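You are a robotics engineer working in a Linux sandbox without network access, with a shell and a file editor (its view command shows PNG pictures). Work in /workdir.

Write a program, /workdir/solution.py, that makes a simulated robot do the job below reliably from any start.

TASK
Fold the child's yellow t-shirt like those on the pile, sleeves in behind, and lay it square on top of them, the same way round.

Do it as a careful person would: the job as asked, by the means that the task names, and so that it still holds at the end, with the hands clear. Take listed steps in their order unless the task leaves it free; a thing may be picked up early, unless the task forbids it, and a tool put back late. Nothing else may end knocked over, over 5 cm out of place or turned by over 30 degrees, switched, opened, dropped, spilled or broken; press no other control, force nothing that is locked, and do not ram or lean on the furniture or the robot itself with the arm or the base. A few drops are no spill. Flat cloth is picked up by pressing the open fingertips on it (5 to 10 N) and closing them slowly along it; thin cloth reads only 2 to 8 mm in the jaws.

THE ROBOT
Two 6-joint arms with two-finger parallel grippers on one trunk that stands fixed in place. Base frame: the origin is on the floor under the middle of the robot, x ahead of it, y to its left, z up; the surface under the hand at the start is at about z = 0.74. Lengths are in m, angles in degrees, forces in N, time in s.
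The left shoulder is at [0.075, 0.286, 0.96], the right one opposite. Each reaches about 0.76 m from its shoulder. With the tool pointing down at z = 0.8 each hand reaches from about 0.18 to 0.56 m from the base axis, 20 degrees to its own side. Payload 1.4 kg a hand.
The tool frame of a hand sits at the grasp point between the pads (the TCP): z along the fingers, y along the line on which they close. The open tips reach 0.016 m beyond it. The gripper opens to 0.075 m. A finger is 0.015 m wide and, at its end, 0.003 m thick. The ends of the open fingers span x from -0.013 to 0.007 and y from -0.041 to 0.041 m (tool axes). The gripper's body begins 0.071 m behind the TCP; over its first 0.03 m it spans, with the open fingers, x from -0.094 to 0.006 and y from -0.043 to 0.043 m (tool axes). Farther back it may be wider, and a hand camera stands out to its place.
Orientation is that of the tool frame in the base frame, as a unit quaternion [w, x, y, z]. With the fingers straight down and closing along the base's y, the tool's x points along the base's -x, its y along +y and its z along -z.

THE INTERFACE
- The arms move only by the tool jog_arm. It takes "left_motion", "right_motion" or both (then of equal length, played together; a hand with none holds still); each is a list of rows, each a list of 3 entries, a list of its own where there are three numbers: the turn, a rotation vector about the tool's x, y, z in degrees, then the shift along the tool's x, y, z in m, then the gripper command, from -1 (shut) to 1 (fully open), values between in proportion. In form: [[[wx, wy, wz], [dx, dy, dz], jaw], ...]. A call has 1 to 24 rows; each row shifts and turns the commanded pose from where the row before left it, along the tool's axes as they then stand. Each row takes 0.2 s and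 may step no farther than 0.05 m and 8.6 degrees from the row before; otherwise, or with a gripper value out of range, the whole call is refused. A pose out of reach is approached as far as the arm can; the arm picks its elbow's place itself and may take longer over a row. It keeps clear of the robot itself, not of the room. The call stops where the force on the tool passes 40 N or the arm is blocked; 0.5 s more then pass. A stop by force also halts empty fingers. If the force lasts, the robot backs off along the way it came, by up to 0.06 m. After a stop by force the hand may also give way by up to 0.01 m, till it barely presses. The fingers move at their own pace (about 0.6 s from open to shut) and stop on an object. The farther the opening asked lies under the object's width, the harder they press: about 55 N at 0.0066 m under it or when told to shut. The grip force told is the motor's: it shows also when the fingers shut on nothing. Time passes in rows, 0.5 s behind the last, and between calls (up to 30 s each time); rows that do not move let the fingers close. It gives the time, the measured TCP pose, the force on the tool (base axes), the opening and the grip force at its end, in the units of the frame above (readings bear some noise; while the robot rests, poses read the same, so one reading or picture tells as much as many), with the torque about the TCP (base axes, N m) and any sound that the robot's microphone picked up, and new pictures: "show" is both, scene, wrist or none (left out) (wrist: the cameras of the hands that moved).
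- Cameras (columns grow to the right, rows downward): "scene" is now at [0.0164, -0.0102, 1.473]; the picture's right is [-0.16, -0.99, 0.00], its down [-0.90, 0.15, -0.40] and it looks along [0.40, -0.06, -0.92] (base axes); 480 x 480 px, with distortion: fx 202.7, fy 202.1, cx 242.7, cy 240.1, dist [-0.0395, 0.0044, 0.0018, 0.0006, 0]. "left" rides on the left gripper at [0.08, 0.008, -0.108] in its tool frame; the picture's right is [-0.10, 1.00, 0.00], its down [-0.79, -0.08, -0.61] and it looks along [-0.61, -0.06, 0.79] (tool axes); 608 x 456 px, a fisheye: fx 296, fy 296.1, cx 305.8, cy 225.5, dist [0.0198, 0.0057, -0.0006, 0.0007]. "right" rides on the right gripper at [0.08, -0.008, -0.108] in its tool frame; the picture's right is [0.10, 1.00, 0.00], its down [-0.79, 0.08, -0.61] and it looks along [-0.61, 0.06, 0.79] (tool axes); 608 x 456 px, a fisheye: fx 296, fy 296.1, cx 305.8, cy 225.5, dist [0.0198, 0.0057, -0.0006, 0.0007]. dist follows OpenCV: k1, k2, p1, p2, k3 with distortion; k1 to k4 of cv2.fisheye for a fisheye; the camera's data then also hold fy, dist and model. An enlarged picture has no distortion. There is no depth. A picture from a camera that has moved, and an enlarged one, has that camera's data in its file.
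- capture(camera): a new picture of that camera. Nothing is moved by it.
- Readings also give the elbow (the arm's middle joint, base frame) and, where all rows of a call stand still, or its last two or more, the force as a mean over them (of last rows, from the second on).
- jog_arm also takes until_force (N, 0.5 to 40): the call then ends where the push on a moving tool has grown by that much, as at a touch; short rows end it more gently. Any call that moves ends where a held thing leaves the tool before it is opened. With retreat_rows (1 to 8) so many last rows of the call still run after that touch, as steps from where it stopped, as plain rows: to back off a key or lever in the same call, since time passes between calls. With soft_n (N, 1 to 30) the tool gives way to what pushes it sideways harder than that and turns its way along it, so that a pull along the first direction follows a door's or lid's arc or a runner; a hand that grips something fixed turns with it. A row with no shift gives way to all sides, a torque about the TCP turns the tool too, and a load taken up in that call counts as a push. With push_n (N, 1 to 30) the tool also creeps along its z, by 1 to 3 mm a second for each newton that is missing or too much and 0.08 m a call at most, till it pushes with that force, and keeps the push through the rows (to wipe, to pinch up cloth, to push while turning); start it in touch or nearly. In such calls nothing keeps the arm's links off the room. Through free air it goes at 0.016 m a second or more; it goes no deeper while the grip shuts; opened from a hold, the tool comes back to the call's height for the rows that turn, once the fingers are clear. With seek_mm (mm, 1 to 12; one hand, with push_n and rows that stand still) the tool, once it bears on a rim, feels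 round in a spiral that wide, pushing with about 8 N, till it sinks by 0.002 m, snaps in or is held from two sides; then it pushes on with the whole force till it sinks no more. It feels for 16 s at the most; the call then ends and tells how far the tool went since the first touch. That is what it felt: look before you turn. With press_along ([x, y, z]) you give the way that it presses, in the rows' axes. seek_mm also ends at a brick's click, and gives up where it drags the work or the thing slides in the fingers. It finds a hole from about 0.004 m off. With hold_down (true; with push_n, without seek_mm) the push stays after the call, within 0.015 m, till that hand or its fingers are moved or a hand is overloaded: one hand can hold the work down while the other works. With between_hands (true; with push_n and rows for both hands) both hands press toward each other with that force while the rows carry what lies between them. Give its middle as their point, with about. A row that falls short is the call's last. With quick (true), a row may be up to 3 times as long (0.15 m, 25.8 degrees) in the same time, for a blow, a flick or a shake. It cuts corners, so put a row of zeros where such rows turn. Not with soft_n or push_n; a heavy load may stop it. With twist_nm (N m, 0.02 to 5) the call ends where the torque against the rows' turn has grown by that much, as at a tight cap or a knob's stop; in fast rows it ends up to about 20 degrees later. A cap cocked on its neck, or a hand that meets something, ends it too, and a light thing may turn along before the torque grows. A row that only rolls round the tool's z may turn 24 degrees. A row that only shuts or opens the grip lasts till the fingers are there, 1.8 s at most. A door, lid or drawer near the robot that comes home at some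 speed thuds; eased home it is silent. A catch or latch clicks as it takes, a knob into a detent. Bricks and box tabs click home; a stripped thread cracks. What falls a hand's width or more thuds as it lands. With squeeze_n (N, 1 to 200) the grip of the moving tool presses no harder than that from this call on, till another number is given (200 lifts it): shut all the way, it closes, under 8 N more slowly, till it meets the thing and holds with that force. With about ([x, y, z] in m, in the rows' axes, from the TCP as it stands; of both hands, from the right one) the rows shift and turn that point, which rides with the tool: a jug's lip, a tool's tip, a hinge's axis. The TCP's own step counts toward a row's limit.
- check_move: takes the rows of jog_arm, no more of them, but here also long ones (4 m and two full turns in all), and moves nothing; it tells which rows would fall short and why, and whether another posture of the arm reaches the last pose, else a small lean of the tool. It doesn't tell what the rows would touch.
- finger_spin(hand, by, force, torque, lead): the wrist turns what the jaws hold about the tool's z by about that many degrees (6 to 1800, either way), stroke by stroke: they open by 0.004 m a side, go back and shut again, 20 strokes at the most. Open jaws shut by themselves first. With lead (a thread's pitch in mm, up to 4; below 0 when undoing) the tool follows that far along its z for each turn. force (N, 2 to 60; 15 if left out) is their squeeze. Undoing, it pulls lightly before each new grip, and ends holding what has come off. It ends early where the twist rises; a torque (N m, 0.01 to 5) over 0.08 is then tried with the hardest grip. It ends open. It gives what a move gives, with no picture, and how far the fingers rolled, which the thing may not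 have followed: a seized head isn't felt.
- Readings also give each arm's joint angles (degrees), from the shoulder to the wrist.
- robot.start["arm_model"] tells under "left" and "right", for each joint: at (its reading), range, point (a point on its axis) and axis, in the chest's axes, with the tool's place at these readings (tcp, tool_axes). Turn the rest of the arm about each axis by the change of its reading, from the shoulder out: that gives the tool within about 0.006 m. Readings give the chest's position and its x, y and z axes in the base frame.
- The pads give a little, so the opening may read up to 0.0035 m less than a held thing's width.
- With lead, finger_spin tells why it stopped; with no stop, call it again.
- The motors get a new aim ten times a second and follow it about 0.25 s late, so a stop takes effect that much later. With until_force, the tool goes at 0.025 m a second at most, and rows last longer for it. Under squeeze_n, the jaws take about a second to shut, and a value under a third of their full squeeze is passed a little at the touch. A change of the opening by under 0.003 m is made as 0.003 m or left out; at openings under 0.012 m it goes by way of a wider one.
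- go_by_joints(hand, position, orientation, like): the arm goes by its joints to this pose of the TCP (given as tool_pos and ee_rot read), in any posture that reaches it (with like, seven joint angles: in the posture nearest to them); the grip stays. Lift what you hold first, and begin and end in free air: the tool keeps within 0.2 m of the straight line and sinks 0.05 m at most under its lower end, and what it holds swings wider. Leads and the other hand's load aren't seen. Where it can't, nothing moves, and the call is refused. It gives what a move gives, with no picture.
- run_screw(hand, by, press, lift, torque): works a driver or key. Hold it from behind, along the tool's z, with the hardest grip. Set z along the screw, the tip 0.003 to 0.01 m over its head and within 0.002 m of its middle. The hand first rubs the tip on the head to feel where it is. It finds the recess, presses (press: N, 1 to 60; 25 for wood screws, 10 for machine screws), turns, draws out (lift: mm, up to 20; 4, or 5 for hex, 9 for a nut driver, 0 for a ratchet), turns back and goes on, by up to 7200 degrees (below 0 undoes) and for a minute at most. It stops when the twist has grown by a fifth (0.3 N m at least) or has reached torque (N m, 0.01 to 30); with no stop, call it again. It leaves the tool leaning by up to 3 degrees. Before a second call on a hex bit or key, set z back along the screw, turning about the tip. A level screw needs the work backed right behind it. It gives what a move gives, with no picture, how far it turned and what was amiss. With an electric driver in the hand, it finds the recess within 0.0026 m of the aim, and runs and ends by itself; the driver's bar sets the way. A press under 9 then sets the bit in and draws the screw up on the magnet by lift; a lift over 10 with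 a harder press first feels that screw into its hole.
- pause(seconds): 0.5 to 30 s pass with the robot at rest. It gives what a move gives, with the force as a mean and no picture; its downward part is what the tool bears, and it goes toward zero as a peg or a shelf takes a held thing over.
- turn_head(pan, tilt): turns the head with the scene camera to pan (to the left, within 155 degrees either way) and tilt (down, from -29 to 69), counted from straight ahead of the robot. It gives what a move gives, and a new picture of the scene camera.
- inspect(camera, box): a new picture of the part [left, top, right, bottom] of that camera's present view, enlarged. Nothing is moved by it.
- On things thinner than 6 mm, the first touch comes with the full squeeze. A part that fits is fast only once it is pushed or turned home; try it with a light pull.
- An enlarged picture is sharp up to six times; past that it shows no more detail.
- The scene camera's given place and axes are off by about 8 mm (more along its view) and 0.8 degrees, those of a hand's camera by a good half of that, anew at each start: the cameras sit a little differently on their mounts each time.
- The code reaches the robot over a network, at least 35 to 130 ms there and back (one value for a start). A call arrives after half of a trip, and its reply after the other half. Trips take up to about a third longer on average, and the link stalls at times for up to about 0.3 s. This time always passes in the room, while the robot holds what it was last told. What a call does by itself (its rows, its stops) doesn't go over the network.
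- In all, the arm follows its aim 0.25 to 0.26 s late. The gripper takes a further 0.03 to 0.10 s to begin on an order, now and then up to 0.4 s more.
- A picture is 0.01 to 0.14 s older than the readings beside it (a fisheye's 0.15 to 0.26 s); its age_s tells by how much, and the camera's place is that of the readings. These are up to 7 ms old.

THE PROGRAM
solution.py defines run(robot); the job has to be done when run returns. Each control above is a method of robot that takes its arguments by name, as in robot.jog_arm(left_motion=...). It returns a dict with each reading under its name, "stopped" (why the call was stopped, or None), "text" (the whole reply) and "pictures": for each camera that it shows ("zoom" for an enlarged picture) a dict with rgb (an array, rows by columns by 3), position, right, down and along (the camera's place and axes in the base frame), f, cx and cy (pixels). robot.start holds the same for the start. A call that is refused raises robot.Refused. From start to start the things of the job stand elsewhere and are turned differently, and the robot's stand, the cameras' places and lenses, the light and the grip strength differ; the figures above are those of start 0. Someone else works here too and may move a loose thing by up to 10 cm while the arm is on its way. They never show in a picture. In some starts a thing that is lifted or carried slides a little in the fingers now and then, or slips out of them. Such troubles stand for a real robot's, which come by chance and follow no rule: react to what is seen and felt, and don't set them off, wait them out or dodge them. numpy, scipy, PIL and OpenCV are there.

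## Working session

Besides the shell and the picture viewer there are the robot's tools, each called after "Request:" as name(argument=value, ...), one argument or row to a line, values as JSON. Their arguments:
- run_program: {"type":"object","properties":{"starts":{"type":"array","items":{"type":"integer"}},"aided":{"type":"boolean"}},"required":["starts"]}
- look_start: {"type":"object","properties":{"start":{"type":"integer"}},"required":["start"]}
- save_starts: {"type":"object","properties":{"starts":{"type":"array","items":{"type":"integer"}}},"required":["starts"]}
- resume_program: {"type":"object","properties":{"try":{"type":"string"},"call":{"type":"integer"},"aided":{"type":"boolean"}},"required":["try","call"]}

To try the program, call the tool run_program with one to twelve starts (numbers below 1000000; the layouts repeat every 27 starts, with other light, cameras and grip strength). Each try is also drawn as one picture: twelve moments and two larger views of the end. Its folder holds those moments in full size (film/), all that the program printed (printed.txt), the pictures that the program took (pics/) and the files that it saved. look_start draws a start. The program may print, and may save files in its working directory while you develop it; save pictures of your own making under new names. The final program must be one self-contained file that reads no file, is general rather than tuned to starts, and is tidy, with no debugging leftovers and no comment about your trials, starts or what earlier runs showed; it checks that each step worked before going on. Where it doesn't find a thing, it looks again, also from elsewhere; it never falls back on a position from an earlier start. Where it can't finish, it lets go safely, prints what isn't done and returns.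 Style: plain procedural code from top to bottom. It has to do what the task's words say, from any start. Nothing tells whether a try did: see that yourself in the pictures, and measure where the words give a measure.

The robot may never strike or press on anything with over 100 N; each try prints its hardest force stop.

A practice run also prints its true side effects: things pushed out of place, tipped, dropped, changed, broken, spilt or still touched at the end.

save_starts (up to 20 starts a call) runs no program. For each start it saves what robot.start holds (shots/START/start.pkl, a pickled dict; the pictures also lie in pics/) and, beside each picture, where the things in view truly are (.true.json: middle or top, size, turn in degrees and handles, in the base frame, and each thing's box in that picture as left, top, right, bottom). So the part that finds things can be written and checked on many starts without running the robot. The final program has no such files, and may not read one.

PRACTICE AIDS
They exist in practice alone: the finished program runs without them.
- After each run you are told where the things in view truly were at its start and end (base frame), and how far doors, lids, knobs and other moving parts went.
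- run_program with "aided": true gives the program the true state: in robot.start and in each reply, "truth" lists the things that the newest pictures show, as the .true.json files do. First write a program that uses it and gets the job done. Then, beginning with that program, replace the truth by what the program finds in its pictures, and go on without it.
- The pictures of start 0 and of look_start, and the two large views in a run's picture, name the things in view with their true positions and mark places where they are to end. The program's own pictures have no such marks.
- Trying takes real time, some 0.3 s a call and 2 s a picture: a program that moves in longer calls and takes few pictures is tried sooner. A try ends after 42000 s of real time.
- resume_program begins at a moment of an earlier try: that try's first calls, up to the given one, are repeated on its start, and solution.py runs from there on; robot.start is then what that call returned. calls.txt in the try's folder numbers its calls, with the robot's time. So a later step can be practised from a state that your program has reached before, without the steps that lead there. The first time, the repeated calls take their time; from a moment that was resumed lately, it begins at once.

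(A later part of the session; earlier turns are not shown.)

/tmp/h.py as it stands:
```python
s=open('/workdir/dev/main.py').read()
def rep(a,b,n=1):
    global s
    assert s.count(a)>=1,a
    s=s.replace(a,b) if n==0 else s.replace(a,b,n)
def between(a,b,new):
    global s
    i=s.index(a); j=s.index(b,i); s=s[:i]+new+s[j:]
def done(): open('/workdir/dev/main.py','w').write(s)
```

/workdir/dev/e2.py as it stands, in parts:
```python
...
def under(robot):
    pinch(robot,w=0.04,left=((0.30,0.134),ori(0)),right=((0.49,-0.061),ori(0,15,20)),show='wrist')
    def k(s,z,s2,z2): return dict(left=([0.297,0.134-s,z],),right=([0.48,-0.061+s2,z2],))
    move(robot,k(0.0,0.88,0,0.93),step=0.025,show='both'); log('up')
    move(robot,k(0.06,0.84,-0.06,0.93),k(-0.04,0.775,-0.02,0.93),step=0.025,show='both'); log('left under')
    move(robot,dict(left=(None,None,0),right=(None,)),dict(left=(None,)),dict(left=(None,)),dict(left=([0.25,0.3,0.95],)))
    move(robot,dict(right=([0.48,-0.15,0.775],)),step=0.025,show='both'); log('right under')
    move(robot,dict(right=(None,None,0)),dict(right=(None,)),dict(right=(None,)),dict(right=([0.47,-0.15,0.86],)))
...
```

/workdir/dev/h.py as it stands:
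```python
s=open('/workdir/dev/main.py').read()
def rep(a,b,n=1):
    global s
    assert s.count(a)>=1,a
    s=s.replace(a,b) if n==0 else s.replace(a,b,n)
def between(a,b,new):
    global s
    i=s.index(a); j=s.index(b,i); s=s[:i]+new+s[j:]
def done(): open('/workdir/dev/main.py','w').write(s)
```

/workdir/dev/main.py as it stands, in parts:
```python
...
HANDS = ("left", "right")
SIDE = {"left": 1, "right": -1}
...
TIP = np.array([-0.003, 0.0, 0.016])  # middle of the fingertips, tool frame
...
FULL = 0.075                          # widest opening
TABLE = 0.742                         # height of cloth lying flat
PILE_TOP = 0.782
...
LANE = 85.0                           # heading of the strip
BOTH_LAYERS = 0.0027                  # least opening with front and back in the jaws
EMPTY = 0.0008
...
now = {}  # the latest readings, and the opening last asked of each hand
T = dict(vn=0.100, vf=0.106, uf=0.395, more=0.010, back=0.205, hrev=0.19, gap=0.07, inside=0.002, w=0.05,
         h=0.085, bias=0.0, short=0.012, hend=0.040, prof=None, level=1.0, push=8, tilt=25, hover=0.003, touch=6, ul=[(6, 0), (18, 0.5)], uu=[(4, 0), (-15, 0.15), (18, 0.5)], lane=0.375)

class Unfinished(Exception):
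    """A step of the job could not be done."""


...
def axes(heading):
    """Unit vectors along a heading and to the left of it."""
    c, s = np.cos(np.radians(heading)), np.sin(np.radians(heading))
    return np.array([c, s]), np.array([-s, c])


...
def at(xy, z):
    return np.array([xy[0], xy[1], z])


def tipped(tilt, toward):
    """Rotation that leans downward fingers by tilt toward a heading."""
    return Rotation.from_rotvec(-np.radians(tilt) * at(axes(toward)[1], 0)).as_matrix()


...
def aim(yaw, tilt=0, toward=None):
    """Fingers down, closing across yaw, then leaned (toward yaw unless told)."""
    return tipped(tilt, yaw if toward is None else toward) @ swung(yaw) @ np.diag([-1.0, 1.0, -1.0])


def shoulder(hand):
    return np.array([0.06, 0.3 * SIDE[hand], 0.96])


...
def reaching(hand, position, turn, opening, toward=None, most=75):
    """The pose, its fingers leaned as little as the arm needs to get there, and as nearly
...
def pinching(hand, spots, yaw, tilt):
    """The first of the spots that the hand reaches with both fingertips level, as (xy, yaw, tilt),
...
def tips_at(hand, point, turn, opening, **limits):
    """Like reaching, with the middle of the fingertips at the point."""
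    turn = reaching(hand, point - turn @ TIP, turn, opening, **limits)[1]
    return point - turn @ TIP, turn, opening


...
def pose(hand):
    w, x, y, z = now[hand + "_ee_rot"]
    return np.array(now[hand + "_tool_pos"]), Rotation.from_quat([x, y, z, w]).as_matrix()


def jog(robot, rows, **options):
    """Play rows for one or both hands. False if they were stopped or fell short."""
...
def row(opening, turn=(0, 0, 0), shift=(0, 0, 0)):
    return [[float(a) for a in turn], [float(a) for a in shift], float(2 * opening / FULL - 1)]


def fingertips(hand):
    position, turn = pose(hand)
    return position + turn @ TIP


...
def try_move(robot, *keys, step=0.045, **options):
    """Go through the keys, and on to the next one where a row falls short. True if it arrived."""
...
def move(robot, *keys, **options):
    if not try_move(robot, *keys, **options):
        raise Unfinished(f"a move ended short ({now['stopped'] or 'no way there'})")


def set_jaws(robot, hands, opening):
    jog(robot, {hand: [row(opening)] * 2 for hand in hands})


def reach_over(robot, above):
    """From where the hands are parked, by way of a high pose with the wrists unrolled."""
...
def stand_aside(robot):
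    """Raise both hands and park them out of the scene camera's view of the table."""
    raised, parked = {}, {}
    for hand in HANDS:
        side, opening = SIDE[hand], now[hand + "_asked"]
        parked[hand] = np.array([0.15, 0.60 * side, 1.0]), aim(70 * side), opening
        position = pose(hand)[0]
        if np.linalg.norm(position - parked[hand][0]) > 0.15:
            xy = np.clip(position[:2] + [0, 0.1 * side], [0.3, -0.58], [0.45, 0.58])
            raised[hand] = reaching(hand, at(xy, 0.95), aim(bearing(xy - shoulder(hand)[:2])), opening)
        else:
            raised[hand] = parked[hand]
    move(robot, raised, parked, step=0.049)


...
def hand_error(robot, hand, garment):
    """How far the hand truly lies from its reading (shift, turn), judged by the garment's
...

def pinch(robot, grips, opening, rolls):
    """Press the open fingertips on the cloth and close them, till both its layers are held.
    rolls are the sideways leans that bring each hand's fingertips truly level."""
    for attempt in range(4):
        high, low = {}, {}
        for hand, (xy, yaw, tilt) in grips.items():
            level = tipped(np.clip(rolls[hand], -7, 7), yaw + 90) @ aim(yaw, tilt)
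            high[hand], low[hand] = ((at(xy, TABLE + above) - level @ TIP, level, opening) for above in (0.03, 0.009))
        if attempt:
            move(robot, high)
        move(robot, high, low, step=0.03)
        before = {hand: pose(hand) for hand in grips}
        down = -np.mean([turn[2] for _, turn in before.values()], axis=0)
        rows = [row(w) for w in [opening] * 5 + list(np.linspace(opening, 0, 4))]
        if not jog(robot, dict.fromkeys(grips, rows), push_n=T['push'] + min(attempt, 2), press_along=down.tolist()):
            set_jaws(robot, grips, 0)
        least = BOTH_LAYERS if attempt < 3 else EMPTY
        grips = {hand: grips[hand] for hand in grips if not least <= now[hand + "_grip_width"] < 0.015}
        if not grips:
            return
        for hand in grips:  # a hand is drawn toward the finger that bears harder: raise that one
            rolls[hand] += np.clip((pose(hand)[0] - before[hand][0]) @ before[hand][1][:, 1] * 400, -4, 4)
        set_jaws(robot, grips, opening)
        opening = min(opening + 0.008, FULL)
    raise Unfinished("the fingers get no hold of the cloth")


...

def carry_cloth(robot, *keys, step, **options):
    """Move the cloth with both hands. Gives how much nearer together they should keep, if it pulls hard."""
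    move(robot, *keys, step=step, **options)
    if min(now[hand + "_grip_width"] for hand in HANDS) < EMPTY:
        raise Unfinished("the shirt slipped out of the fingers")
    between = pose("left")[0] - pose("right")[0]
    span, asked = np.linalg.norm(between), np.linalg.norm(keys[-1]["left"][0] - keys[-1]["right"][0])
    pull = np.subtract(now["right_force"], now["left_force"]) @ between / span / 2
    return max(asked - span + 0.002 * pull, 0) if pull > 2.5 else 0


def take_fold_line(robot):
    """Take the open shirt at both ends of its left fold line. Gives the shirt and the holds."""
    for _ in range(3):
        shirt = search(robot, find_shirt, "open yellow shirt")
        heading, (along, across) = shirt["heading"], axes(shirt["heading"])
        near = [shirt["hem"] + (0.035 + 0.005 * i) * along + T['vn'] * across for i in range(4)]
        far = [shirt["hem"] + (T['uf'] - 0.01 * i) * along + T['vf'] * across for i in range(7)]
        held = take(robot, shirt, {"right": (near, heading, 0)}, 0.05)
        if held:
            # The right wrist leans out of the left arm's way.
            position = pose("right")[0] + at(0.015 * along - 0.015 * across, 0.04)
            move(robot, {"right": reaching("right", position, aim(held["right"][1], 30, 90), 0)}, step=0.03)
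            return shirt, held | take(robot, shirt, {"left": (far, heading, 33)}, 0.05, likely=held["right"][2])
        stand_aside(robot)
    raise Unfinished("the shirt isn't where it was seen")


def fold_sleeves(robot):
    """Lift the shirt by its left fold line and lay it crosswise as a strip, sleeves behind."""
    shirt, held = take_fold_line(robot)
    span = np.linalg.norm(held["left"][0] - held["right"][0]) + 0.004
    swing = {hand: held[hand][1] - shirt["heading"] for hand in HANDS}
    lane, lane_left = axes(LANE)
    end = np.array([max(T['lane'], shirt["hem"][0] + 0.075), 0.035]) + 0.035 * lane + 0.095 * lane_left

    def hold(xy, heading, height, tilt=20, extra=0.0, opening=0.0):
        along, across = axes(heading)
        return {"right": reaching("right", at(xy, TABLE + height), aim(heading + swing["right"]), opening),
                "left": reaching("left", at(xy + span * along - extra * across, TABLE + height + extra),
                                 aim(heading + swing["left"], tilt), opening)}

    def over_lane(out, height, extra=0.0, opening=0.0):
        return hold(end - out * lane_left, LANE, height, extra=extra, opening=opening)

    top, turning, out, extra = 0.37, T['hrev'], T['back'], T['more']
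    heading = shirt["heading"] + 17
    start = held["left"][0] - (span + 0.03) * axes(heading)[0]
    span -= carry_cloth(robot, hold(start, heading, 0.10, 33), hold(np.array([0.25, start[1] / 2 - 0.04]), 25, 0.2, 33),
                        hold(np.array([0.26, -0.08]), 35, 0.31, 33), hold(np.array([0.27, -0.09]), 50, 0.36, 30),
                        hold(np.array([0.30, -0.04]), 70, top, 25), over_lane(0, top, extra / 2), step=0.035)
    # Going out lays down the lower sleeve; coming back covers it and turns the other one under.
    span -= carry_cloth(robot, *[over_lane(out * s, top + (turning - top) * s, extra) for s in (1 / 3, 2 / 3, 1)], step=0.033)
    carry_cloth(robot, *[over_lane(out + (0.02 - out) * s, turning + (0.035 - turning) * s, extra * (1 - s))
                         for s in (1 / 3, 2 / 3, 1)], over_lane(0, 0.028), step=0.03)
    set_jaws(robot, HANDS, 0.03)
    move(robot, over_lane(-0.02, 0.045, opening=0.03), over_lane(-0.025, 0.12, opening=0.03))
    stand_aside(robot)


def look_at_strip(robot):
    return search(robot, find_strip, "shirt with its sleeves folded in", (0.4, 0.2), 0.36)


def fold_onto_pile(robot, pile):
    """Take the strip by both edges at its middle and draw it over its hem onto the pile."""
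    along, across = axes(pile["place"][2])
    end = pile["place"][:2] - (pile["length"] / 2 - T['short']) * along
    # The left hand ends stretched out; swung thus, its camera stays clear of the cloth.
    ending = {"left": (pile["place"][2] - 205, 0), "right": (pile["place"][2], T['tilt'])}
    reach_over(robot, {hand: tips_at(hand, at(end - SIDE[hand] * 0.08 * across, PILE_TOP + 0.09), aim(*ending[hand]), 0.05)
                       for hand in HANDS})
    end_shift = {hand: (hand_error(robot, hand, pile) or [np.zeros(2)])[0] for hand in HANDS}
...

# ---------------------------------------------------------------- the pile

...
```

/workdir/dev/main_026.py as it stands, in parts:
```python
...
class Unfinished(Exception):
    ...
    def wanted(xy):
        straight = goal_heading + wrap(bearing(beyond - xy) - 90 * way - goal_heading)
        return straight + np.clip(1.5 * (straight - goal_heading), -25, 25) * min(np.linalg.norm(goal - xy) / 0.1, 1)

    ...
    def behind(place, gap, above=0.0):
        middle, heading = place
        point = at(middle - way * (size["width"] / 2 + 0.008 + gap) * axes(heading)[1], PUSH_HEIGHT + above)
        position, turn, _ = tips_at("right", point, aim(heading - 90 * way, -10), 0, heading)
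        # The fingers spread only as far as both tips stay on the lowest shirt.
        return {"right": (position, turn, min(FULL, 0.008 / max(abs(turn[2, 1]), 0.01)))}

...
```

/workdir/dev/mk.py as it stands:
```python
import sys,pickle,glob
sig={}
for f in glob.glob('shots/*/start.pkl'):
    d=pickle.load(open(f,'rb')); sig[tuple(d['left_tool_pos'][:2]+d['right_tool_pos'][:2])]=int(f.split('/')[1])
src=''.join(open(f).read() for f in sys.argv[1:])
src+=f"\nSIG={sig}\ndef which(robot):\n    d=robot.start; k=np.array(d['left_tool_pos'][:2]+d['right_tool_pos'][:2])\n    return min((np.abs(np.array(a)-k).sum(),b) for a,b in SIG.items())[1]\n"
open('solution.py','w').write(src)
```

Request:
run_program(
  starts=[0,1,2,3,4,5,6,7,8,9,10,11],
  aided=true,
)

```text
start 0: the program ran to its end; ended at 2 s after 16 calls; force stops 0; side effects: none; picture: runs/034_start0/film.png
truly, at the start (base frame, m): yellow t-shirt middle [0.4, -0.06, 0.742], its own corners (two of the hem, then the upper outer ends) [[0.169, 0.107, 0.742], [0.168, -0.226, 0.742], [0.514, -0.313, 0.743], [0.515, 0.192, 0.743]], the middle of its top edge [0.603, -0.06, 0.742], 100% lying open
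truly, at the end (base frame, m): yellow t-shirt middle [0.4, -0.06, 0.742], its own corners (two of the hem, then the upper outer ends) [[0.169, 0.107, 0.742], [0.168, -0.226, 0.742], [0.514, -0.313, 0.743], [0.515, 0.192, 0.743]], the middle of its top edge [0.603, -0.06, 0.742], 100% lying open

start 1: the program ran to its end; ended at 2 s after 16 calls; force stops 0; side effects: none; picture: runs/034_start1/film.png
truly, at the start (base frame, m): yellow t-shirt middle [0.452, 0.035, 0.742], its own corners (two of the hem, then the upper outer ends) [[0.225, 0.208, 0.742], [0.216, -0.125, 0.742], [0.559, -0.22, 0.743], [0.574, 0.284, 0.743]], the middle of its top edge [0.655, 0.029, 0.742], 100% lying open; folded teal t-shirt middle [0.369, -0.398, 0.771], turned -93.0 degrees; folded white t-shirt middle [0.379, -0.398, 0.75], turned -96.0 degrees
truly, at the end (base frame, m): yellow t-shirt middle [0.452, 0.035, 0.742], its own corners (two of the hem, then the upper outer ends) [[0.225, 0.208, 0.742], [0.216, -0.125, 0.742], [0.559, -0.22, 0.743], [0.574, 0.284, 0.743]], the middle of its top edge [0.655, 0.029, 0.742], 100% lying open; folded teal t-shirt middle [0.369, -0.398, 0.771], turned -93.0 degrees; folded white t-shirt middle [0.379, -0.398, 0.75], turned -96.0 degrees

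start 2: the program ran to its end; ended at 2 s after 16 calls; force stops 0; side effects: none; picture: runs/034_start2/film.png
truly, at the start (base frame, m): yellow t-shirt middle [0.499, -0.017, 0.742], its own corners (two of the hem, then the upper outer ends) [[0.277, 0.162, 0.742], [0.258, -0.17, 0.742], [0.599, -0.276, 0.743], [0.628, 0.228, 0.743]], the middle of its top edge [0.702, -0.029, 0.742], 100% lying open
truly, at the end (base frame, m): yellow t-shirt middle [0.499, -0.017, 0.742], its own corners (two of the hem, then the upper outer ends) [[0.277, 0.162, 0.742], [0.258, -0.17, 0.742], [0.599, -0.276, 0.743], [0.628, 0.228, 0.743]], the middle of its top edge [0.702, -0.029, 0.742], 100% lying open

start 3: the program ran to its end; ended at 2 s after 16 calls; force stops 0; side effects: none; picture: runs/034_start3/film.png
truly, at the start (base frame, m): yellow t-shirt middle [0.488, -0.017, 0.742], its own corners (two of the hem, then the upper outer ends) [[0.255, 0.147, 0.742], [0.258, -0.186, 0.742], [0.605, -0.268, 0.743], [0.6, 0.237, 0.743]], the middle of its top edge [0.691, -0.015, 0.742], 100% lying open; folded teal t-shirt middle [0.354, -0.462, 0.771], turned -87.0 degrees; folded white t-shirt middle [0.365, -0.457, 0.75], turned -90.0 degrees
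truly, at the end (base frame, m): yellow t-shirt middle [0.488, -0.017, 0.742], its own corners (two of the hem, then the upper outer ends) [[0.255, 0.147, 0.742], [0.258, -0.186, 0.742], [0.605, -0.268, 0.743], [0.6, 0.237, 0.743]], the middle of its top edge [0.691, -0.015, 0.742], 100% lying open; folded teal t-shirt middle [0.354, -0.462, 0.771], turned -87.0 degrees; folded white t-shirt middle [0.365, -0.457, 0.75], turned -90.0 degrees

start 4: the program ran to its end; ended at 2 s after 16 calls; force stops 0; side effects: none; picture: runs/034_start4/film.png
truly, at the start (base frame, m): yellow t-shirt middle [0.421, -0.012, 0.742], its own corners (two of the hem, then the upper outer ends) [[0.193, 0.16, 0.742], [0.186, -0.173, 0.742], [0.53, -0.267, 0.743], [0.541, 0.237, 0.743]], the middle of its top edge [0.624, -0.017, 0.742], 100% lying open; folded teal t-shirt middle [0.422, -0.437, 0.771], turned -105.0 degrees; folded white t-shirt middle [0.432, -0.436, 0.75], turned -108.0 degrees
truly, at the end (base frame, m): yellow t-shirt middle [0.421, -0.012, 0.742], its own corners (two of the hem, then the upper outer ends) [[0.193, 0.16, 0.742], [0.186, -0.173, 0.742], [0.53, -0.267, 0.743], [0.541, 0.237, 0.743]], the middle of its top edge [0.624, -0.017, 0.742], 100% lying open; folded teal t-shirt middle [0.422, -0.437, 0.771], turned -105.0 degrees; folded white t-shirt middle [0.432, -0.436, 0.75], turned -108.0 degrees

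start 5: the program ran to its end; ended at 1 s after 16 calls; force stops 0; side effects: none; picture: runs/034_start5/film.png
truly, at the start (base frame, m): yellow t-shirt middle [0.438, -0.013, 0.742], its own corners (two of the hem, then the upper outer ends) [[0.196, 0.137, 0.742], [0.219, -0.195, 0.742], [0.57, -0.256, 0.743], [0.535, 0.247, 0.743]], the middle of its top edge [0.64, 0.002, 0.742], 100% lying open; folded teal t-shirt middle [0.441, -0.393, 0.771], turned -65.0 degrees; folded white t-shirt middle [0.448, -0.387, 0.75], turned -68.0 degrees
truly, at the end (base frame, m): yellow t-shirt middle [0.438, -0.013, 0.742], its own corners (two of the hem, then the upper outer ends) [[0.196, 0.137, 0.742], [0.219, -0.195, 0.742], [0.57, -0.256, 0.743], [0.535, 0.247, 0.743]], the middle of its top edge [0.64, 0.002, 0.742], 100% lying open; folded teal t-shirt middle [0.441, -0.393, 0.771], turned -65.0 degrees; folded white t-shirt middle [0.448, -0.387, 0.75], turned -68.0 degrees

start 6: the program ran to its end; ended at 2 s after 16 calls; force stops 0; side effects: none; picture: runs/034_start6/film.png
truly, at the start (base frame, m): yellow t-shirt middle [0.461, -0.007, 0.742], its own corners (two of the hem, then the upper outer ends) [[0.226, 0.154, 0.742], [0.234, -0.179, 0.742], [0.582, -0.256, 0.743], [0.57, 0.248, 0.743]], the middle of its top edge [0.664, -0.002, 0.742], 100% lying open; folded teal t-shirt middle [0.361, -0.462, 0.771], turned -101.0 degrees; folded white t-shirt middle [0.371, -0.463, 0.75], turned -104.0 degrees
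truly, at the end (base frame, m): yellow t-shirt middle [0.461, -0.007, 0.742], its own corners (two of the hem, then the upper outer ends) [[0.226, 0.154, 0.742], [0.234, -0.179, 0.742], [0.582, -0.256, 0.743], [0.57, 0.248, 0.743]], the middle of its top edge [0.664, -0.002, 0.742], 100% lying open; folded teal t-shirt middle [0.361, -0.462, 0.771], turned -101.0 degrees; folded white t-shirt middle [0.371, -0.463, 0.75], turned -104.0 degrees

start 7: the program ran to its end; ended at 1 s after 16 calls; force stops 0; side effects: none; picture: runs/034_start7/film.png
truly, at the start (base frame, m): yellow t-shirt middle [0.466, -0.05, 0.742], its own corners (two of the hem, then the upper outer ends) [[0.236, 0.118, 0.742], [0.233, -0.214, 0.742], [0.579, -0.303, 0.743], [0.583, 0.201, 0.743]], the middle of its top edge [0.669, -0.052, 0.742], 100% lying open; folded teal t-shirt middle [0.389, -0.471, 0.771], turned -88.0 degrees; folded white t-shirt middle [0.399, -0.467, 0.75], turned -91.0 degrees
truly, at the end (base frame, m): yellow t-shirt middle [0.466, -0.05, 0.742], its own corners (two of the hem, then the upper outer ends) [[0.236, 0.118, 0.742], [0.233, -0.214, 0.742], [0.579, -0.303, 0.743], [0.583, 0.201, 0.743]], the middle of its top edge [0.669, -0.052, 0.742], 100% lying open; folded teal t-shirt middle [0.389, -0.471, 0.771], turned -88.0 degrees; folded white t-shirt middle [0.399, -0.467, 0.75], turned -91.0 degrees

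start 8: the program ran to its end; ended at 2 s after 16 calls; force stops 0; side effects: none; picture: runs/034_start8/film.png
truly, at the start (base frame, m): yellow t-shirt middle [0.451, 0.041, 0.742], its own corners (two of the hem, then the upper outer ends) [[0.21, 0.192, 0.742], [0.231, -0.14, 0.742], [0.582, -0.204, 0.743], [0.55, 0.3, 0.743]], the middle of its top edge [0.654, 0.053, 0.742], 100% lying open; folded teal t-shirt middle [0.35, -0.418, 0.771], turned -79.0 degrees; folded white t-shirt middle [0.361, -0.406, 0.75], turned -82.0 degrees
truly, at the end (base frame, m): yellow t-shirt middle [0.451, 0.041, 0.742], its own corners (two of the hem, then the upper outer ends) [[0.21, 0.192, 0.742], [0.231, -0.14, 0.742], [0.582, -0.204, 0.743], [0.55, 0.3, 0.743]], the middle of its top edge [0.654, 0.053, 0.742], 100% lying open; folded teal t-shirt middle [0.35, -0.418, 0.771], turned -79.0 degrees; folded white t-shirt middle [0.361, -0.406, 0.75], turned -82.0 degrees

start 9: the program ran to its end; ended at 1 s after 16 calls; force stops 0; side effects: none; picture: runs/034_start9/film.png
truly, at the start (base frame, m): yellow t-shirt middle [0.429, 0.023, 0.742], its own corners (two of the hem, then the upper outer ends) [[0.193, 0.184, 0.742], [0.202, -0.149, 0.742], [0.55, -0.226, 0.743], [0.537, 0.279, 0.743]], the middle of its top edge [0.632, 0.029, 0.742], 100% lying open; folded teal t-shirt middle [0.392, -0.407, 0.771], turned -94.0 degrees; folded white t-shirt middle [0.402, -0.408, 0.75], turned -97.0 degrees
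truly, at the end (base frame, m): yellow t-shirt middle [0.429, 0.023, 0.742], its own corners (two of the hem, then the upper outer ends) [[0.193, 0.184, 0.742], [0.202, -0.149, 0.742], [0.55, -0.226, 0.743], [0.537, 0.279, 0.743]], the middle of its top edge [0.632, 0.029, 0.742], 100% lying open; folded teal t-shirt middle [0.392, -0.407, 0.771], turned -94.0 degrees; folded white t-shirt middle [0.402, -0.408, 0.75], turned -97.0 degrees

start 10: the program ran to its end; ended at 2 s after 16 calls; force stops 0; side effects: none; picture: runs/034_start10/film.png
truly, at the start (base frame, m): yellow t-shirt middle [0.556, 0.097, 0.742], its own corners (two of the hem, then the upper outer ends) [[0.318, 0.254, 0.742], [0.332, -0.078, 0.742], [0.681, -0.15, 0.743], [0.66, 0.354, 0.742]], the middle of its top edge [0.759, 0.106, 0.742], 100% lying open; folded teal t-shirt middle [0.554, -0.328, 0.771], turned -111.0 degrees; folded white t-shirt middle [0.563, -0.325, 0.75], turned -114.0 degrees
truly, at the end (base frame, m): yellow t-shirt middle [0.556, 0.097, 0.742], its own corners (two of the hem, then the upper outer ends) [[0.318, 0.254, 0.742], [0.332, -0.078, 0.742], [0.681, -0.15, 0.743], [0.66, 0.354, 0.742]], the middle of its top edge [0.759, 0.106, 0.742], 100% lying open; folded teal t-shirt middle [0.554, -0.328, 0.771], turned -111.0 degrees; folded white t-shirt middle [0.563, -0.325, 0.75], turned -114.0 degrees

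start 11: the program ran to its end; ended at 3 s after 16 calls; force stops 0; side effects: none; picture: runs/034_start11/film.png
truly, at the start (base frame, m): yellow t-shirt middle [0.444, -0.122, 0.742], its own corners (two of the hem, then the upper outer ends) [[0.21, 0.041, 0.742], [0.215, -0.292, 0.742], [0.562, -0.373, 0.743], [0.555, 0.132, 0.743]], the middle of its top edge [0.647, -0.119, 0.742], 100% lying open; folded teal t-shirt middle [0.414, -0.578, 0.771], turned -70.0 degrees; folded white t-shirt middle [0.423, -0.569, 0.75], turned -72.0 degrees
truly, at the end (base frame, m): yellow t-shirt middle [0.444, -0.122, 0.742], its own corners (two of the hem, then the upper outer ends) [[0.21, 0.041, 0.742], [0.215, -0.292, 0.742], [0.562, -0.373, 0.743], [0.555, 0.132, 0.743]], the middle of its top edge [0.647, -0.119, 0.742], 100% lying open; folded teal t-shirt middle [0.414, -0.578, 0.771], turned -70.0 degrees; folded white t-shirt middle [0.423, -0.569, 0.75], turned -72.0 degrees
```

```bash
cd /workdir && for i in 0 1 2 3 4 5 6 7 8 9 10 11; do grep -v "^left\|^right\|^Check\|^check" runs/034_start$i/log.txt | grep "cfg\|^0\.[34]" | tr -d "'" | tr '\n' ' '; echo; done; sed -n 2,3p runs/034_start0/log.txt
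```

```text
cfg rt,rs,ry,lt,ly (25, 0, 0, 25, 0) 0.35 [ok, 11, ok, ok, ok, ok, ok, ok] 0.4 [ok, ok, ok, 10, ok, ok, ok, ok] 
cfg rt,rs,ry,lt,ly (25, 10, 0, 25, 0) 0.35 [ok, ok, ok, ok, ok, ok, ok, ok] 0.4 [ok, ok, ok, ok, ok, ok, ok, ok] 
cfg rt,rs,ry,lt,ly (25, 20, 0, 25, 0) 0.35 [ok, ok, ok, ok, ok, ok, ok, ok] 0.4 [20, 20, ok, ok, ok, ok, ok, ok] 
cfg rt,rs,ry,lt,ly (35, 0, 0, 25, 0) 0.35 [ok, ok, ok, ok, ok, ok, ok, ok] 0.4 [ok, 10, ok, ok, ok, ok, ok, ok] 
cfg rt,rs,ry,lt,ly (35, 12, 0, 35, 0) 0.35 [ok, ok, ok, ok, ok, ok, ok, ok] 0.4 [ok, ok, ok, ok, ok, ok, ok, ok] 
cfg rt,rs,ry,lt,ly (15, 12, 0, 25, 0) 0.35 [ok, ok, ok, 8, ok, 8, ok, ok] 0.4 [ok, 20, ok, ok, ok, ok, ok, ok] 
cfg rt,rs,ry,lt,ly (25, 0, 15, 25, 0) 0.35 [ok, 12, ok, 11, 11, ok, ok, ok] 0.4 [ok, 13, ok, ok, 10, ok, ok, ok] 
cfg rt,rs,ry,lt,ly (25, 0, -15, 25, 0) 0.35 [ok, 10, ok, 9, ok, ok, ok, ok] 0.4 [ok, ok, ok, 9, ok, ok, ok, ok] 
cfg rt,rs,ry,lt,ly (25, 12, 15, 25, 0) 0.35 [ok, ok, 8, ok, ok, ok, ok, ok] 0.4 [ok, 9, ok, ok, ok, ok, ok, ok] 
cfg rt,rs,ry,lt,ly (25, 12, 0, 35, 0) 0.35 [ok, ok, ok, ok, ok, ok, ok, ok] 0.4 [ok, ok, ok, ok, ok, ok, ok, ok] 
cfg rt,rs,ry,lt,ly (25, 12, 0, 25, 12) 0.35 [ok, 8, ok, ok, ok, ok, ok, ok] 0.4 [ok, ok, ok, ok, ok, ok, ok, ok] 
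cfg rt,rs,ry,lt,ly (25, 12, 0, 25, -8) 0.35 [ok, ok, ok, ok, ok, ok, ok, ok] 0.4 [20, 20, ok, ok, ok, ok, ok, ok] 
every row is in reach
0.35 ['ok', '11', 'ok', 'ok', 'ok', 'ok', 'ok', 'ok']
```

```bash
cd /workdir && cp dev/main.py dev/main_033.py && python3 - <<'E'
exec(open('/workdir/dev/h.py').read())
between('T = dict(','\n\nclass Unfinished','''T = dict(vn=0.088, vf=0.094, uf=0.395, more=0.010, back=0.20, hrev=0.185, lead=0.03, top=0.36, gap=0.065, inside=0.008, w=0.05,
         h=0.10, h1=0.08, bias=0.003, short=0.012, hend=0.028, level=1.0, push=8, tilt=25, hover=0.003, touch=6, ul=[(6, 0), (18, 0.5)], uu=[(4, 0), (-15, 0.15), (18, 0.5)], lane=0.375)
''')
between('def pinch(robot','def carry_cloth','''def pinch(robot, grips, opening, rolls, inward):
    """Press the open fingertips on the cloth and close them, till both its layers are held. rolls are the
    sideways leans that bring each hand's fingertips truly level. At an edge, each new try goes farther inward."""
    for attempt in range(4):
        high, low = {}, {}
        for hand, (xy, yaw, tilt) in grips.items():
            level = tipped(np.clip(rolls[hand], -7, 7), yaw + 90) @ aim(yaw, tilt)
            xy = xy - attempt * inward * axes(yaw)[1]
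            high[hand], low[hand] = ((at(xy, TABLE + above) - level @ TIP, level, opening) for above in (0.035, 0.012))
        if attempt:
            move(robot, high)
        move(robot, high, low, step=0.03)
        before = {hand: pose(hand) for hand in grips}
        down = -np.mean([turn[2] for _, turn in before.values()], axis=0)
        rows = [row(w) for w in [opening] * 5 + list(np.linspace(opening, 0, 4))]
        if not jog(robot, dict.fromkeys(grips, rows), push_n=T['push'] + min(attempt, 2), press_along=down.tolist()):
            set_jaws(robot, grips, 0)
        least = BOTH_LAYERS if attempt < 3 else EMPTY
        grips = {hand: grips[hand] for hand in grips if not least <= now[hand + "_grip_width"] < 0.015}
        if not grips:
            return
        set_jaws(robot, grips, opening)
        if not inward:
            opening = min(opening + 0.008, FULL)
            for hand in grips:  # a hand is drawn toward the finger that bears harder: raise that one
                rolls[hand] += np.clip((pose(hand)[0] - before[hand][0]) @ before[hand][1][:, 1] * 400, -4, 4)
    raise Unfinished("the fingers get no hold of the cloth")


def take(robot, garment, wanted, likely=None, inward=0.0):
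    """Take hold as wanted, {hand: (spots, yaw, tilt)}. Gives {hand: (true xy, yaw, the hand's shift from its
    reading, how much lower it is than read)}, or None if the garment isn't where it was seen and no shift is likely."""
    grips = {hand: pinching(hand, *wanted[hand]) for hand in wanted}
    reach_over(robot, {hand: tips_at(hand, at(xy, TABLE + 0.08), aim(yaw, tilt), T['w'])
                       for hand, (xy, yaw, tilt) in grips.items()})
    rolls, held = {}, {}
    for hand, (spots, yaw, tilt) in wanted.items():
        shift, skew = hand_error(robot, hand, garment) or (likely, np.eye(3))
        if shift is None:
            return None
        xy, yaw, _ = grips[hand] = pinching(hand, [xy - shift for xy in spots], yaw, tilt)
        rolls[hand] = -T['level'] * np.degrees(np.arcsin(skew[2, :2] @ axes(yaw)[1]))
        held[hand] = xy + shift, yaw, shift
    pinch(robot, grips, T['w'], rolls, inward)
    return {hand: (*held[hand], fingertips(hand)[2] - TABLE - 0.003) for hand in held}


''')
rep('heading, 0)}, 0.05)','heading, 0)})')
rep('heading, 33)}, 0.05, likely','heading, 33)}, likely')
between('def fold_sleeves','def look_at_strip','''def fold_sleeves(robot):
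    """Lift the shirt by its left fold line and lay it crosswise as a strip, sleeves behind."""
    shirt, held = take_fold_line(robot)
    span = np.linalg.norm(held["left"][0] - held["right"][0]) + 0.004
    swing = {hand: held[hand][1] - shirt["heading"] for hand in HANDS}
    level = {hand: TABLE + np.clip(held[hand][3], -0.012, 0.015) for hand in HANDS}
    lane, lane_left = axes(LANE)
    end = np.array([max(T['lane'], shirt["hem"][0] + 0.075), 0.035]) + 0.035 * lane + T['vn'] * lane_left

    def hold(xy, heading, height, tilt=20, extra=0.0, opening=0.0):
        along, across = axes(heading)
        return {"right": reaching("right", at(xy, level["right"] + height), aim(heading + swing["right"]), opening),
                "left": reaching("left", at(xy + span * along - extra * across, level["left"] + height + extra),
                                 aim(heading + swing["left"], tilt), opening)}

    def over_lane(out, height, extra=0.0, opening=0.0):
        return hold(end - out * lane_left, LANE, height, extra=extra, opening=opening)

    top, turning, out, extra, lead = T['top'], T['hrev'], T['back'], T['more'], T['lead']
    heading = shirt["heading"] + 17
    start = held["left"][0] - (span + 0.03) * axes(heading)[0]
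    span -= carry_cloth(robot, hold(start, heading, 0.10, 33), hold(np.array([0.25, start[1] / 2 - 0.04]), 25, 0.2, 33),
                        hold(np.array([0.26, -0.08]), 35, 0.31, 33), hold(np.array([0.27, -0.09]), 50, 0.35, 30),
                        hold(np.array([0.29, -0.04]), 70, top, 25), over_lane(-lead, top, extra / 2), step=0.035)
    # Going out lays down the lower sleeve; coming back covers it and turns the other one under.
    span -= carry_cloth(robot, *[over_lane((out + lead) * s - lead, top + (turning - top) * s, extra)
                                 for s in (1 / 3, 2 / 3, 1)], step=0.033)
    carry_cloth(robot, *[over_lane(out + (0.02 - out) * s, turning + (0.035 - turning) * s, extra * (1 - s))
                         for s in (1 / 3, 2 / 3, 1)], over_lane(0, 0.028), step=0.03)
    set_jaws(robot, HANDS, 0.03)
    move(robot, over_lane(-0.02, 0.045, opening=0.03), over_lane(-0.025, 0.12, opening=0.03))
    stand_aside(robot)


''')
between('def fold_onto_pile','# ---------------------------------------------------------------- the pile','''def shifts_over_pile(robot, pile):
    """How far each hand truly lies from its reading when it is over the pile's folded end."""
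    heading, (along, across) = pile["place"][2], axes(pile["place"][2])
    views = {"right": (-0.10 * along + 0.07 * across, aim(heading, T['tilt'])),
             "left": (-0.04 * along - 0.06 * across, aim(heading - 205))}
    shifts = {}
    for hand, (xy, turn) in views.items():
        reach_over(robot, {hand: tips_at(hand, at(pile["place"][:2] + xy, PILE_TOP + 0.10), turn, T['w'])})
        shifts[hand] = (hand_error(robot, hand, pile) or [np.zeros(2)])[0]
        stand_aside(robot)
    return shifts


def take_middle(robot):
    """Take the strip by both edges halfway along it. Gives the strip and the holds."""
    for _ in range(3):
        strip = look_at_strip(robot)
        heading, (along, across) = strip["heading"], axes(strip["heading"])
        middle = strip["hem"] + (strip["length"] / 2 + T['bias']) * along
        band = strip["points"][np.abs((strip["points"] - middle) @ along) < 0.012] - middle
        low, high = np.percentile(band @ across, [1, 99])
        held = take(robot, strip, {"left": ([middle + (low + T['inside']) * across], heading - 180, T['tilt']),
                                   "right": ([middle + (high - T['inside']) * across], heading, T['tilt'])}, inward=0.009)
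        if held:
            return strip, held
        stand_aside(robot)
    raise Unfinished("the strip isn't where it was seen")


def fold_onto_pile(robot, pile):
    """Draw the strip's middle over its hem onto the pile, low enough for the side folds to stay shut."""
    end_shift = shifts_over_pile(robot, pile)
    strip, held = take_middle(robot)
    tips = {hand: fingertips(hand)[:2] + held[hand][2] for hand in HANDS}
    half = abs((tips["right"] - tips["left"]) @ axes(strip["heading"])[1]) / 2 + 0.003
    start = (held["left"][0] + held["right"][0]) / 2
    end = pile["place"][:2] - (pile["length"] / 2 - T['short']) * axes(pile["place"][2])[0]
    way = np.linalg.norm(end - start)

    def hold(gone, height, apart=0.0, opening=0.0):
        def blend(first, last):
            return first + (last - first) * gone / way

        key, heading = {}, blend(strip["heading"], pile["place"][2])
        for hand in HANDS:
            xy = blend(start, end) - SIDE[hand] * (half + apart) * axes(heading)[1] - blend(held[hand][2], end_shift[hand])
            droop = 0.09 * max(np.linalg.norm(xy - shoulder(hand)[:2]) - 0.39, 0)
            yaw = held[hand][1] + heading - strip["heading"]
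            turn = tipped(8 * (hand == "right"), heading - 90) @ aim(yaw, T['tilt'])  # the wrists keep apart
            key[hand] = tips_at(hand, at(xy, TABLE + height + droop), turn, opening, toward=yaw)
        return key

    high, low = T['h'], PILE_TOP - TABLE + T['hend']
    half -= carry_cloth(robot, hold(0.05, 0.055), hold(0.09, 0.07), hold(0.17, T['h1']), hold(0.25, high), step=0.025, show="wrist") / 2
    half -= carry_cloth(robot, hold(way - 0.17, high), hold(way - 0.10, high), hold(way - 0.035, (high + low) / 2), step=0.025, show="wrist") / 2
    carry_cloth(robot, hold(way, low), step=0.02, show="wrist")
    set_jaws(robot, HANDS, 0.03)
    move(robot, hold(way, low + 0.012, 0.015, 0.03), hold(way, low + 0.08, 0.025, 0.03))
    stand_aside(robot)


''')
done()
E
python3 dev/dry2.py -e 0 2 7 10 11 18 23 2>&1 | cut -c1-170
```

```text
0 [ 0.41 -0.52] 10 t 226 bad 0  7
2 [ 0.43 -0.46] 29 t 243 bad 2  8
      106 stand_aside/slide_pile right [ 0.374 -0.375  0.893] [ -3.  41.  78.  88.  96. -70.] 0.438
7 [ 0.39 -0.47] 2 t 205 bad 0  6
10 [ 0.55 -0.33] -21 t 262 bad 0  9
11 [ 0.41 -0.58] 20 t 244 bad 0  8
18 [ 0.53 -0.52] -20 t 262 bad 3  9
      93 push_pile/pp right [ 0.333 -0.308  0.758] [-13.  20. 143.  16.  84. 118.] 0.223
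      94 push_pile/pp right [ 0.333 -0.303  0.758] [-12.  19. 143.  16.  85. 121.] 0.221
23 [ 0.37 -0.26] 10 t 215 bad 0  7
```

```bash
cd /workdir && python3 - <<'E'
exec(open('/workdir/dev/h.py').read())
rep('''    move(robot, raised, parked, step=0.049)
''','''    if not try_move(robot, raised, parked, step=0.049):
        for hand, (position, turn, _) in parked.items():
            orientation = np.roll(Rotation.from_matrix(turn).as_quat(), 1)
            now.update(robot.go_by_joints(hand=hand, position=position.tolist(), orientation=orientation.tolist()))
''')
done()
E
cat > dev/var.py <<'E'
VAR={405:dict(h=0.10,h1=0.08,lead=0.03),406:dict(h=0.085,h1=0.075,lead=0.045),407:dict(h=0.115,h1=0.08,lead=0.03),408:dict(h=0.10,h1=0.10,lead=0.015),
409:dict(h=0.085,h1=0.075,lead=0.03),410:dict(h=0.115,h1=0.115,lead=0.045),411:dict(h=0.10,h1=0.08,lead=0.015),412:dict(h=0.10,h1=0.10,lead=0.03),
428:dict(h=0.10,h1=0.08,lead=0.03),429:dict(h=0.115,h1=0.08,lead=0.03),423:dict(h=0.085,h1=0.085,lead=0.03),424:dict(h=0.10,h1=0.08,lead=0.045)}
E
python3 dev/mk.py dev/main.py dev/var.py dev/wrap.py && python3 -m py_compile solution.py
```

```text
(no output)
```

Request:
run_program(
  starts=[405,406,407,408,409,410,411,412,423,424,428,429],
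)

```text
start 405: the program ran to its end; ended at 216 s after 109 calls; force stops 0; side effects: tee pile was pushed out of place; picture: runs/035_start405/film.png
truly, at the start (base frame, m): yellow t-shirt middle [0.4, -0.06, 0.742], its own corners (two of the hem, then the upper outer ends) [[0.169, 0.107, 0.742], [0.168, -0.226, 0.742], [0.515, -0.312, 0.743], [0.515, 0.192, 0.743]], the middle of its top edge [0.603, -0.06, 0.742], 100% lying open
truly, at the end (base frame, m): yellow t-shirt middle [0.383, 0.278, 0.747], its own corners (two of the hem, then the upper outer ends) [[0.349, 0.052, 0.742], [0.389, 0.055, 0.742], [0.333, 0.388, 0.741], [0.444, 0.394, 0.745]], the middle of its top edge [0.396, 0.475, 0.742], 51% lying open
FAIL the strip isn't where it was seen

start 406: the program ran to its end; ended at 535 s after 298 calls; force stops 0; side effects: none; picture: runs/035_start406/film.png
truly, at the start (base frame, m): yellow t-shirt middle [0.452, 0.035, 0.742], its own corners (two of the hem, then the upper outer ends) [[0.225, 0.208, 0.742], [0.216, -0.125, 0.742], [0.559, -0.22, 0.743], [0.574, 0.284, 0.743]], the middle of its top edge [0.655, 0.029, 0.742], 100% lying open; folded teal t-shirt middle [0.369, -0.397, 0.771], turned -93.0 degrees; folded white t-shirt middle [0.379, -0.397, 0.75], turned -96.0 degrees
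truly, at the end (base frame, m): yellow t-shirt middle [0.325, -0.385, 0.79], its own corners (two of the hem, then the upper outer ends) [[0.418, -0.334, 0.79], [0.404, -0.437, 0.791], [0.384, -0.359, 0.787], [0.362, -0.419, 0.793]], the middle of its top edge [0.445, -0.37, 0.783], 30% lying open; folded teal t-shirt middle [0.365, -0.392, 0.771], turned -94.0 degrees; folded white t-shirt middle [0.367, -0.391, 0.75], turned -93.0 degrees

start 407: the program ran to its end; ended at 291 s after 145 calls; force stops 1, the hardest at 42 N; side effects: tee pile was pushed out of place; picture: runs/035_start407/film.png
truly, at the start (base frame, m): yellow t-shirt middle [0.499, -0.017, 0.742], its own corners (two of the hem, then the upper outer ends) [[0.278, 0.162, 0.742], [0.258, -0.17, 0.742], [0.599, -0.276, 0.743], [0.628, 0.228, 0.743]], the middle of its top edge [0.702, -0.029, 0.742], 100% lying open; folded teal t-shirt middle [0.431, -0.464, 0.771], turned -61.0 degrees; folded white t-shirt middle [0.438, -0.46, 0.75], turned -64.0 degrees
truly, at the end (base frame, m): yellow t-shirt middle [0.422, -0.19, 0.784], its own corners (two of the hem, then the upper outer ends) [[0.428, -0.093, 0.795], [0.454, -0.115, 0.79], [0.447, -0.107, 0.795], [0.452, -0.153, 0.796]], the middle of its top edge [0.417, -0.083, 0.796], 28% lying open; folded teal t-shirt middle [0.38, -0.148, 0.771], turned -11.0 degrees; folded white t-shirt middle [0.394, -0.144, 0.75], turned -11.0 degrees
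FAIL a move ended short (no way there)

start 408: the program ran to its end; ended at 638 s after 375 calls; force stops 0; side effects: tee pile was pushed out of place; apple tee is still touched; picture: runs/035_start408/film.png
truly, at the start (base frame, m): yellow t-shirt middle [0.488, -0.017, 0.742], its own corners (two of the hem, then the upper outer ends) [[0.255, 0.147, 0.742], [0.258, -0.186, 0.742], [0.605, -0.268, 0.743], [0.6, 0.237, 0.743]], the middle of its top edge [0.691, -0.015, 0.742], 100% lying open; folded teal t-shirt middle [0.354, -0.462, 0.771], turned -87.0 degrees; folded white t-shirt middle [0.365, -0.457, 0.75], turned -90.0 degrees
truly, at the end (base frame, m): yellow t-shirt middle [0.211, -0.231, 0.783], its own corners (two of the hem, then the upper outer ends) [[0.237, -0.122, 0.794], [0.311, -0.209, 0.793], [0.278, -0.192, 0.79], [0.25, -0.214, 0.793]], the middle of its top edge [0.296, -0.163, 0.784], 29% lying open
FAIL the pile can't be made out

start 409: the program ran to its end; ended at 569 s after 313 calls; force stops 2, the hardest at 40 N; side effects: none; picture: runs/035_start409/film.png
truly, at the start (base frame, m): yellow t-shirt middle [0.421, -0.012, 0.742], its own corners (two of the hem, then the upper outer ends) [[0.193, 0.16, 0.742], [0.186, -0.173, 0.742], [0.53, -0.267, 0.743], [0.541, 0.237, 0.743]], the middle of its top edge [0.624, -0.017, 0.742], 100% lying open; folded teal t-shirt middle [0.422, -0.437, 0.771], turned -105.0 degrees; folded white t-shirt middle [0.432, -0.436, 0.75], turned -108.0 degrees
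truly, at the end (base frame, m): yellow t-shirt middle [0.383, -0.372, 0.788], its own corners (two of the hem, then the upper outer ends) [[0.482, -0.394, 0.79], [0.392, -0.486, 0.781], [0.437, -0.378, 0.787], [0.406, -0.416, 0.792]], the middle of its top edge [0.5, -0.416, 0.783], 32% lying open; folded teal t-shirt middle [0.427, -0.385, 0.771], turned -121.0 degrees; folded white t-shirt middle [0.429, -0.385, 0.75], turned -121.0 degrees
FAIL the pile doesn't come to its place

start 410: the program ran to its end; ended at 350 s after 191 calls; force stops 0; side effects: none; picture: runs/035_start410/film.png
truly, at the start (base frame, m): yellow t-shirt middle [0.438, -0.012, 0.742], its own corners (two of the hem, then the upper outer ends) [[0.195, 0.137, 0.742], [0.219, -0.195, 0.742], [0.57, -0.256, 0.743], [0.535, 0.247, 0.743]], the middle of its top edge [0.64, 0.002, 0.742], 100% lying open; folded teal t-shirt middle [0.441, -0.393, 0.771], turned -65.0 degrees; folded white t-shirt middle [0.448, -0.387, 0.75], turned -68.0 degrees
truly, at the end (base frame, m): yellow t-shirt middle [0.407, -0.382, 0.79], its own corners (two of the hem, then the upper outer ends) [[0.475, -0.281, 0.789], [0.507, -0.398, 0.791], [0.449, -0.345, 0.786], [0.461, -0.383, 0.794]], the middle of its top edge [0.508, -0.327, 0.783], 30% lying open

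start 411: the program ran to its end; ended at 336 s after 184 calls; force stops 0; side effects: none; picture: runs/035_start411/film.png
truly, at the start (base frame, m): yellow t-shirt middle [0.461, -0.007, 0.742], its own corners (two of the hem, then the upper outer ends) [[0.226, 0.154, 0.742], [0.234, -0.179, 0.742], [0.582, -0.256, 0.743], [0.57, 0.248, 0.743]], the middle of its top edge [0.664, -0.002, 0.742], 100% lying open; folded teal t-shirt middle [0.361, -0.462, 0.771], turned -101.0 degrees; folded white t-shirt middle [0.371, -0.463, 0.75], turned -104.0 degrees
truly, at the end (base frame, m): yellow t-shirt middle [0.346, -0.438, 0.793], its own corners (two of the hem, then the upper outer ends) [[0.442, -0.426, 0.79], [0.415, -0.505, 0.786], [0.42, -0.425, 0.792], [0.398, -0.48, 0.795]], the middle of its top edge [0.463, -0.454, 0.777], 30% lying open; folded teal t-shirt middle [0.347, -0.428, 0.771], turned -102.0 degrees; folded white t-shirt middle [0.389, -0.445, 0.75], turned -103.0 degrees

start 412: the program ran to its end; ended at 296 s after 159 calls; force stops 1, the hardest at 49 N; side effects: none; picture: runs/035_start412/film.png
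truly, at the start (base frame, m): yellow t-shirt middle [0.466, -0.05, 0.742], its own corners (two of the hem, then the upper outer ends) [[0.236, 0.118, 0.742], [0.233, -0.214, 0.742], [0.579, -0.303, 0.743], [0.583, 0.201, 0.743]], the middle of its top edge [0.669, -0.052, 0.742], 100% lying open; folded teal t-shirt middle [0.389, -0.471, 0.771], turned -88.0 degrees; folded white t-shirt middle [0.399, -0.467, 0.75], turned -91.0 degrees
truly, at the end (base frame, m): yellow t-shirt middle [0.355, -0.472, 0.789], its own corners (two of the hem, then the upper outer ends) [[0.429, -0.443, 0.79], [0.413, -0.513, 0.791], [0.413, -0.433, 0.793], [0.399, -0.522, 0.796]], the middle of its top edge [0.487, -0.469, 0.783], 30% lying open; folded teal t-shirt middle [0.402, -0.447, 0.771], turned -86.0 degrees; folded white t-shirt middle [0.41, -0.448, 0.75], turned -86.0 degrees

start 423: the program ran to its end; ended at 401 s after 206 calls; force stops 1, the hardest at 43 N; side effects: none; picture: runs/035_start423/film.png
truly, at the start (base frame, m): yellow t-shirt middle [0.512, -0.112, 0.742], its own corners (two of the hem, then the upper outer ends) [[0.287, 0.063, 0.742], [0.275, -0.27, 0.742], [0.617, -0.369, 0.743], [0.636, 0.136, 0.743]], the middle of its top edge [0.715, -0.12, 0.742], 100% lying open
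truly, at the end (base frame, m): yellow t-shirt middle [0.499, -0.514, 0.789], its own corners (two of the hem, then the upper outer ends) [[0.584, -0.537, 0.792], [0.516, -0.577, 0.79], [0.555, -0.534, 0.786], [0.516, -0.552, 0.792]], the middle of its top edge [0.605, -0.59, 0.783], 32% lying open

start 424: the program ran to its end; ended at 299 s after 160 calls; force stops 0; side effects: none; picture: runs/035_start424/film.png
truly, at the start (base frame, m): yellow t-shirt middle [0.477, 0.081, 0.742], its own corners (two of the hem, then the upper outer ends) [[0.243, 0.244, 0.742], [0.248, -0.089, 0.742], [0.595, -0.17, 0.743], [0.588, 0.335, 0.743]], the middle of its top edge [0.68, 0.084, 0.742], 100% lying open; folded teal t-shirt middle [0.538, -0.354, 0.771], turned -66.0 degrees
truly, at the end (base frame, m): yellow t-shirt middle [0.491, -0.36, 0.791], its own corners (two of the hem, then the upper outer ends) [[0.511, -0.287, 0.79], [0.586, -0.393, 0.79], [0.527, -0.33, 0.787], [0.57, -0.379, 0.794]], the middle of its top edge [0.626, -0.335, 0.783], 34% lying open

start 428: the program ran to its end; ended at 64 s after 23 calls; force stops 0; side effects: apple tee is still touched; picture: runs/035_start428/film.png
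truly, at the start (base frame, m): yellow t-shirt middle [0.484, 0.096, 0.742], its own corners (two of the hem, then the upper outer ends) [[0.258, 0.27, 0.742], [0.247, -0.062, 0.742], [0.59, -0.16, 0.743], [0.607, 0.344, 0.743]], the middle of its top edge [0.687, 0.089, 0.742], 100% lying open; folded teal t-shirt middle [0.366, -0.262, 0.771], turned -80.0 degrees; folded white t-shirt middle [0.377, -0.25, 0.75], turned -83.0 degrees
truly, at the end (base frame, m): yellow t-shirt middle [0.458, 0.09, 0.778], its own corners (two of the hem, then the upper outer ends) [[0.468, -0.036, 0.85], [0.479, -0.081, 0.742], [0.376, 0.248, 0.743], [0.435, 0.189, 0.749]], the middle of its top edge [0.465, 0.235, 0.768], 24% lying open; wash basket middle [0.775, 0.53, 0.767], turned -90.0 degrees; folded teal t-shirt middle [0.366, -0.262, 0.771], turned -80.0 degrees; folded white t-shirt middle [0.377, -0.25, 0.75], turned -83.0 degrees
FAIL a move ended short (stopped in row 10 (left hand): the held thing left the tool; the commanded pose is now the measured one)

start 429: the program ran to its end; ended at 157 s after 80 calls; force stops 0; side effects: tee pile was pushed out of place; picture: runs/035_start429/film.png
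truly, at the start (base frame, m): yellow t-shirt middle [0.409, -0.022, 0.742], its own corners (two of the hem, then the upper outer ends) [[0.174, 0.139, 0.742], [0.181, -0.194, 0.742], [0.529, -0.271, 0.743], [0.518, 0.233, 0.743]], the middle of its top edge [0.612, -0.017, 0.742], 100% lying open; folded teal t-shirt middle [0.411, -0.443, 0.771], turned -114.0 degrees; folded white t-shirt middle [0.42, -0.438, 0.75], turned -116.0 degrees
truly, at the end (base frame, m): yellow t-shirt middle [0.389, 0.29, 0.747], its own corners (two of the hem, then the upper outer ends) [[0.328, 0.058, 0.742], [0.384, 0.074, 0.741], [0.341, 0.388, 0.741], [0.462, 0.366, 0.745]], the middle of its top edge [0.396, 0.492, 0.742], 51% lying open; wash basket middle [0.725, 0.43, 0.767], turned -90.0 degrees; folded teal t-shirt middle [0.354, -0.105, 0.771], turned -9.0 degrees; folded white t-shirt middle [0.365, -0.098, 0.75], turned -13.0 degrees
FAIL the right arm can't reach the cloth at [0.31 0.32]
```

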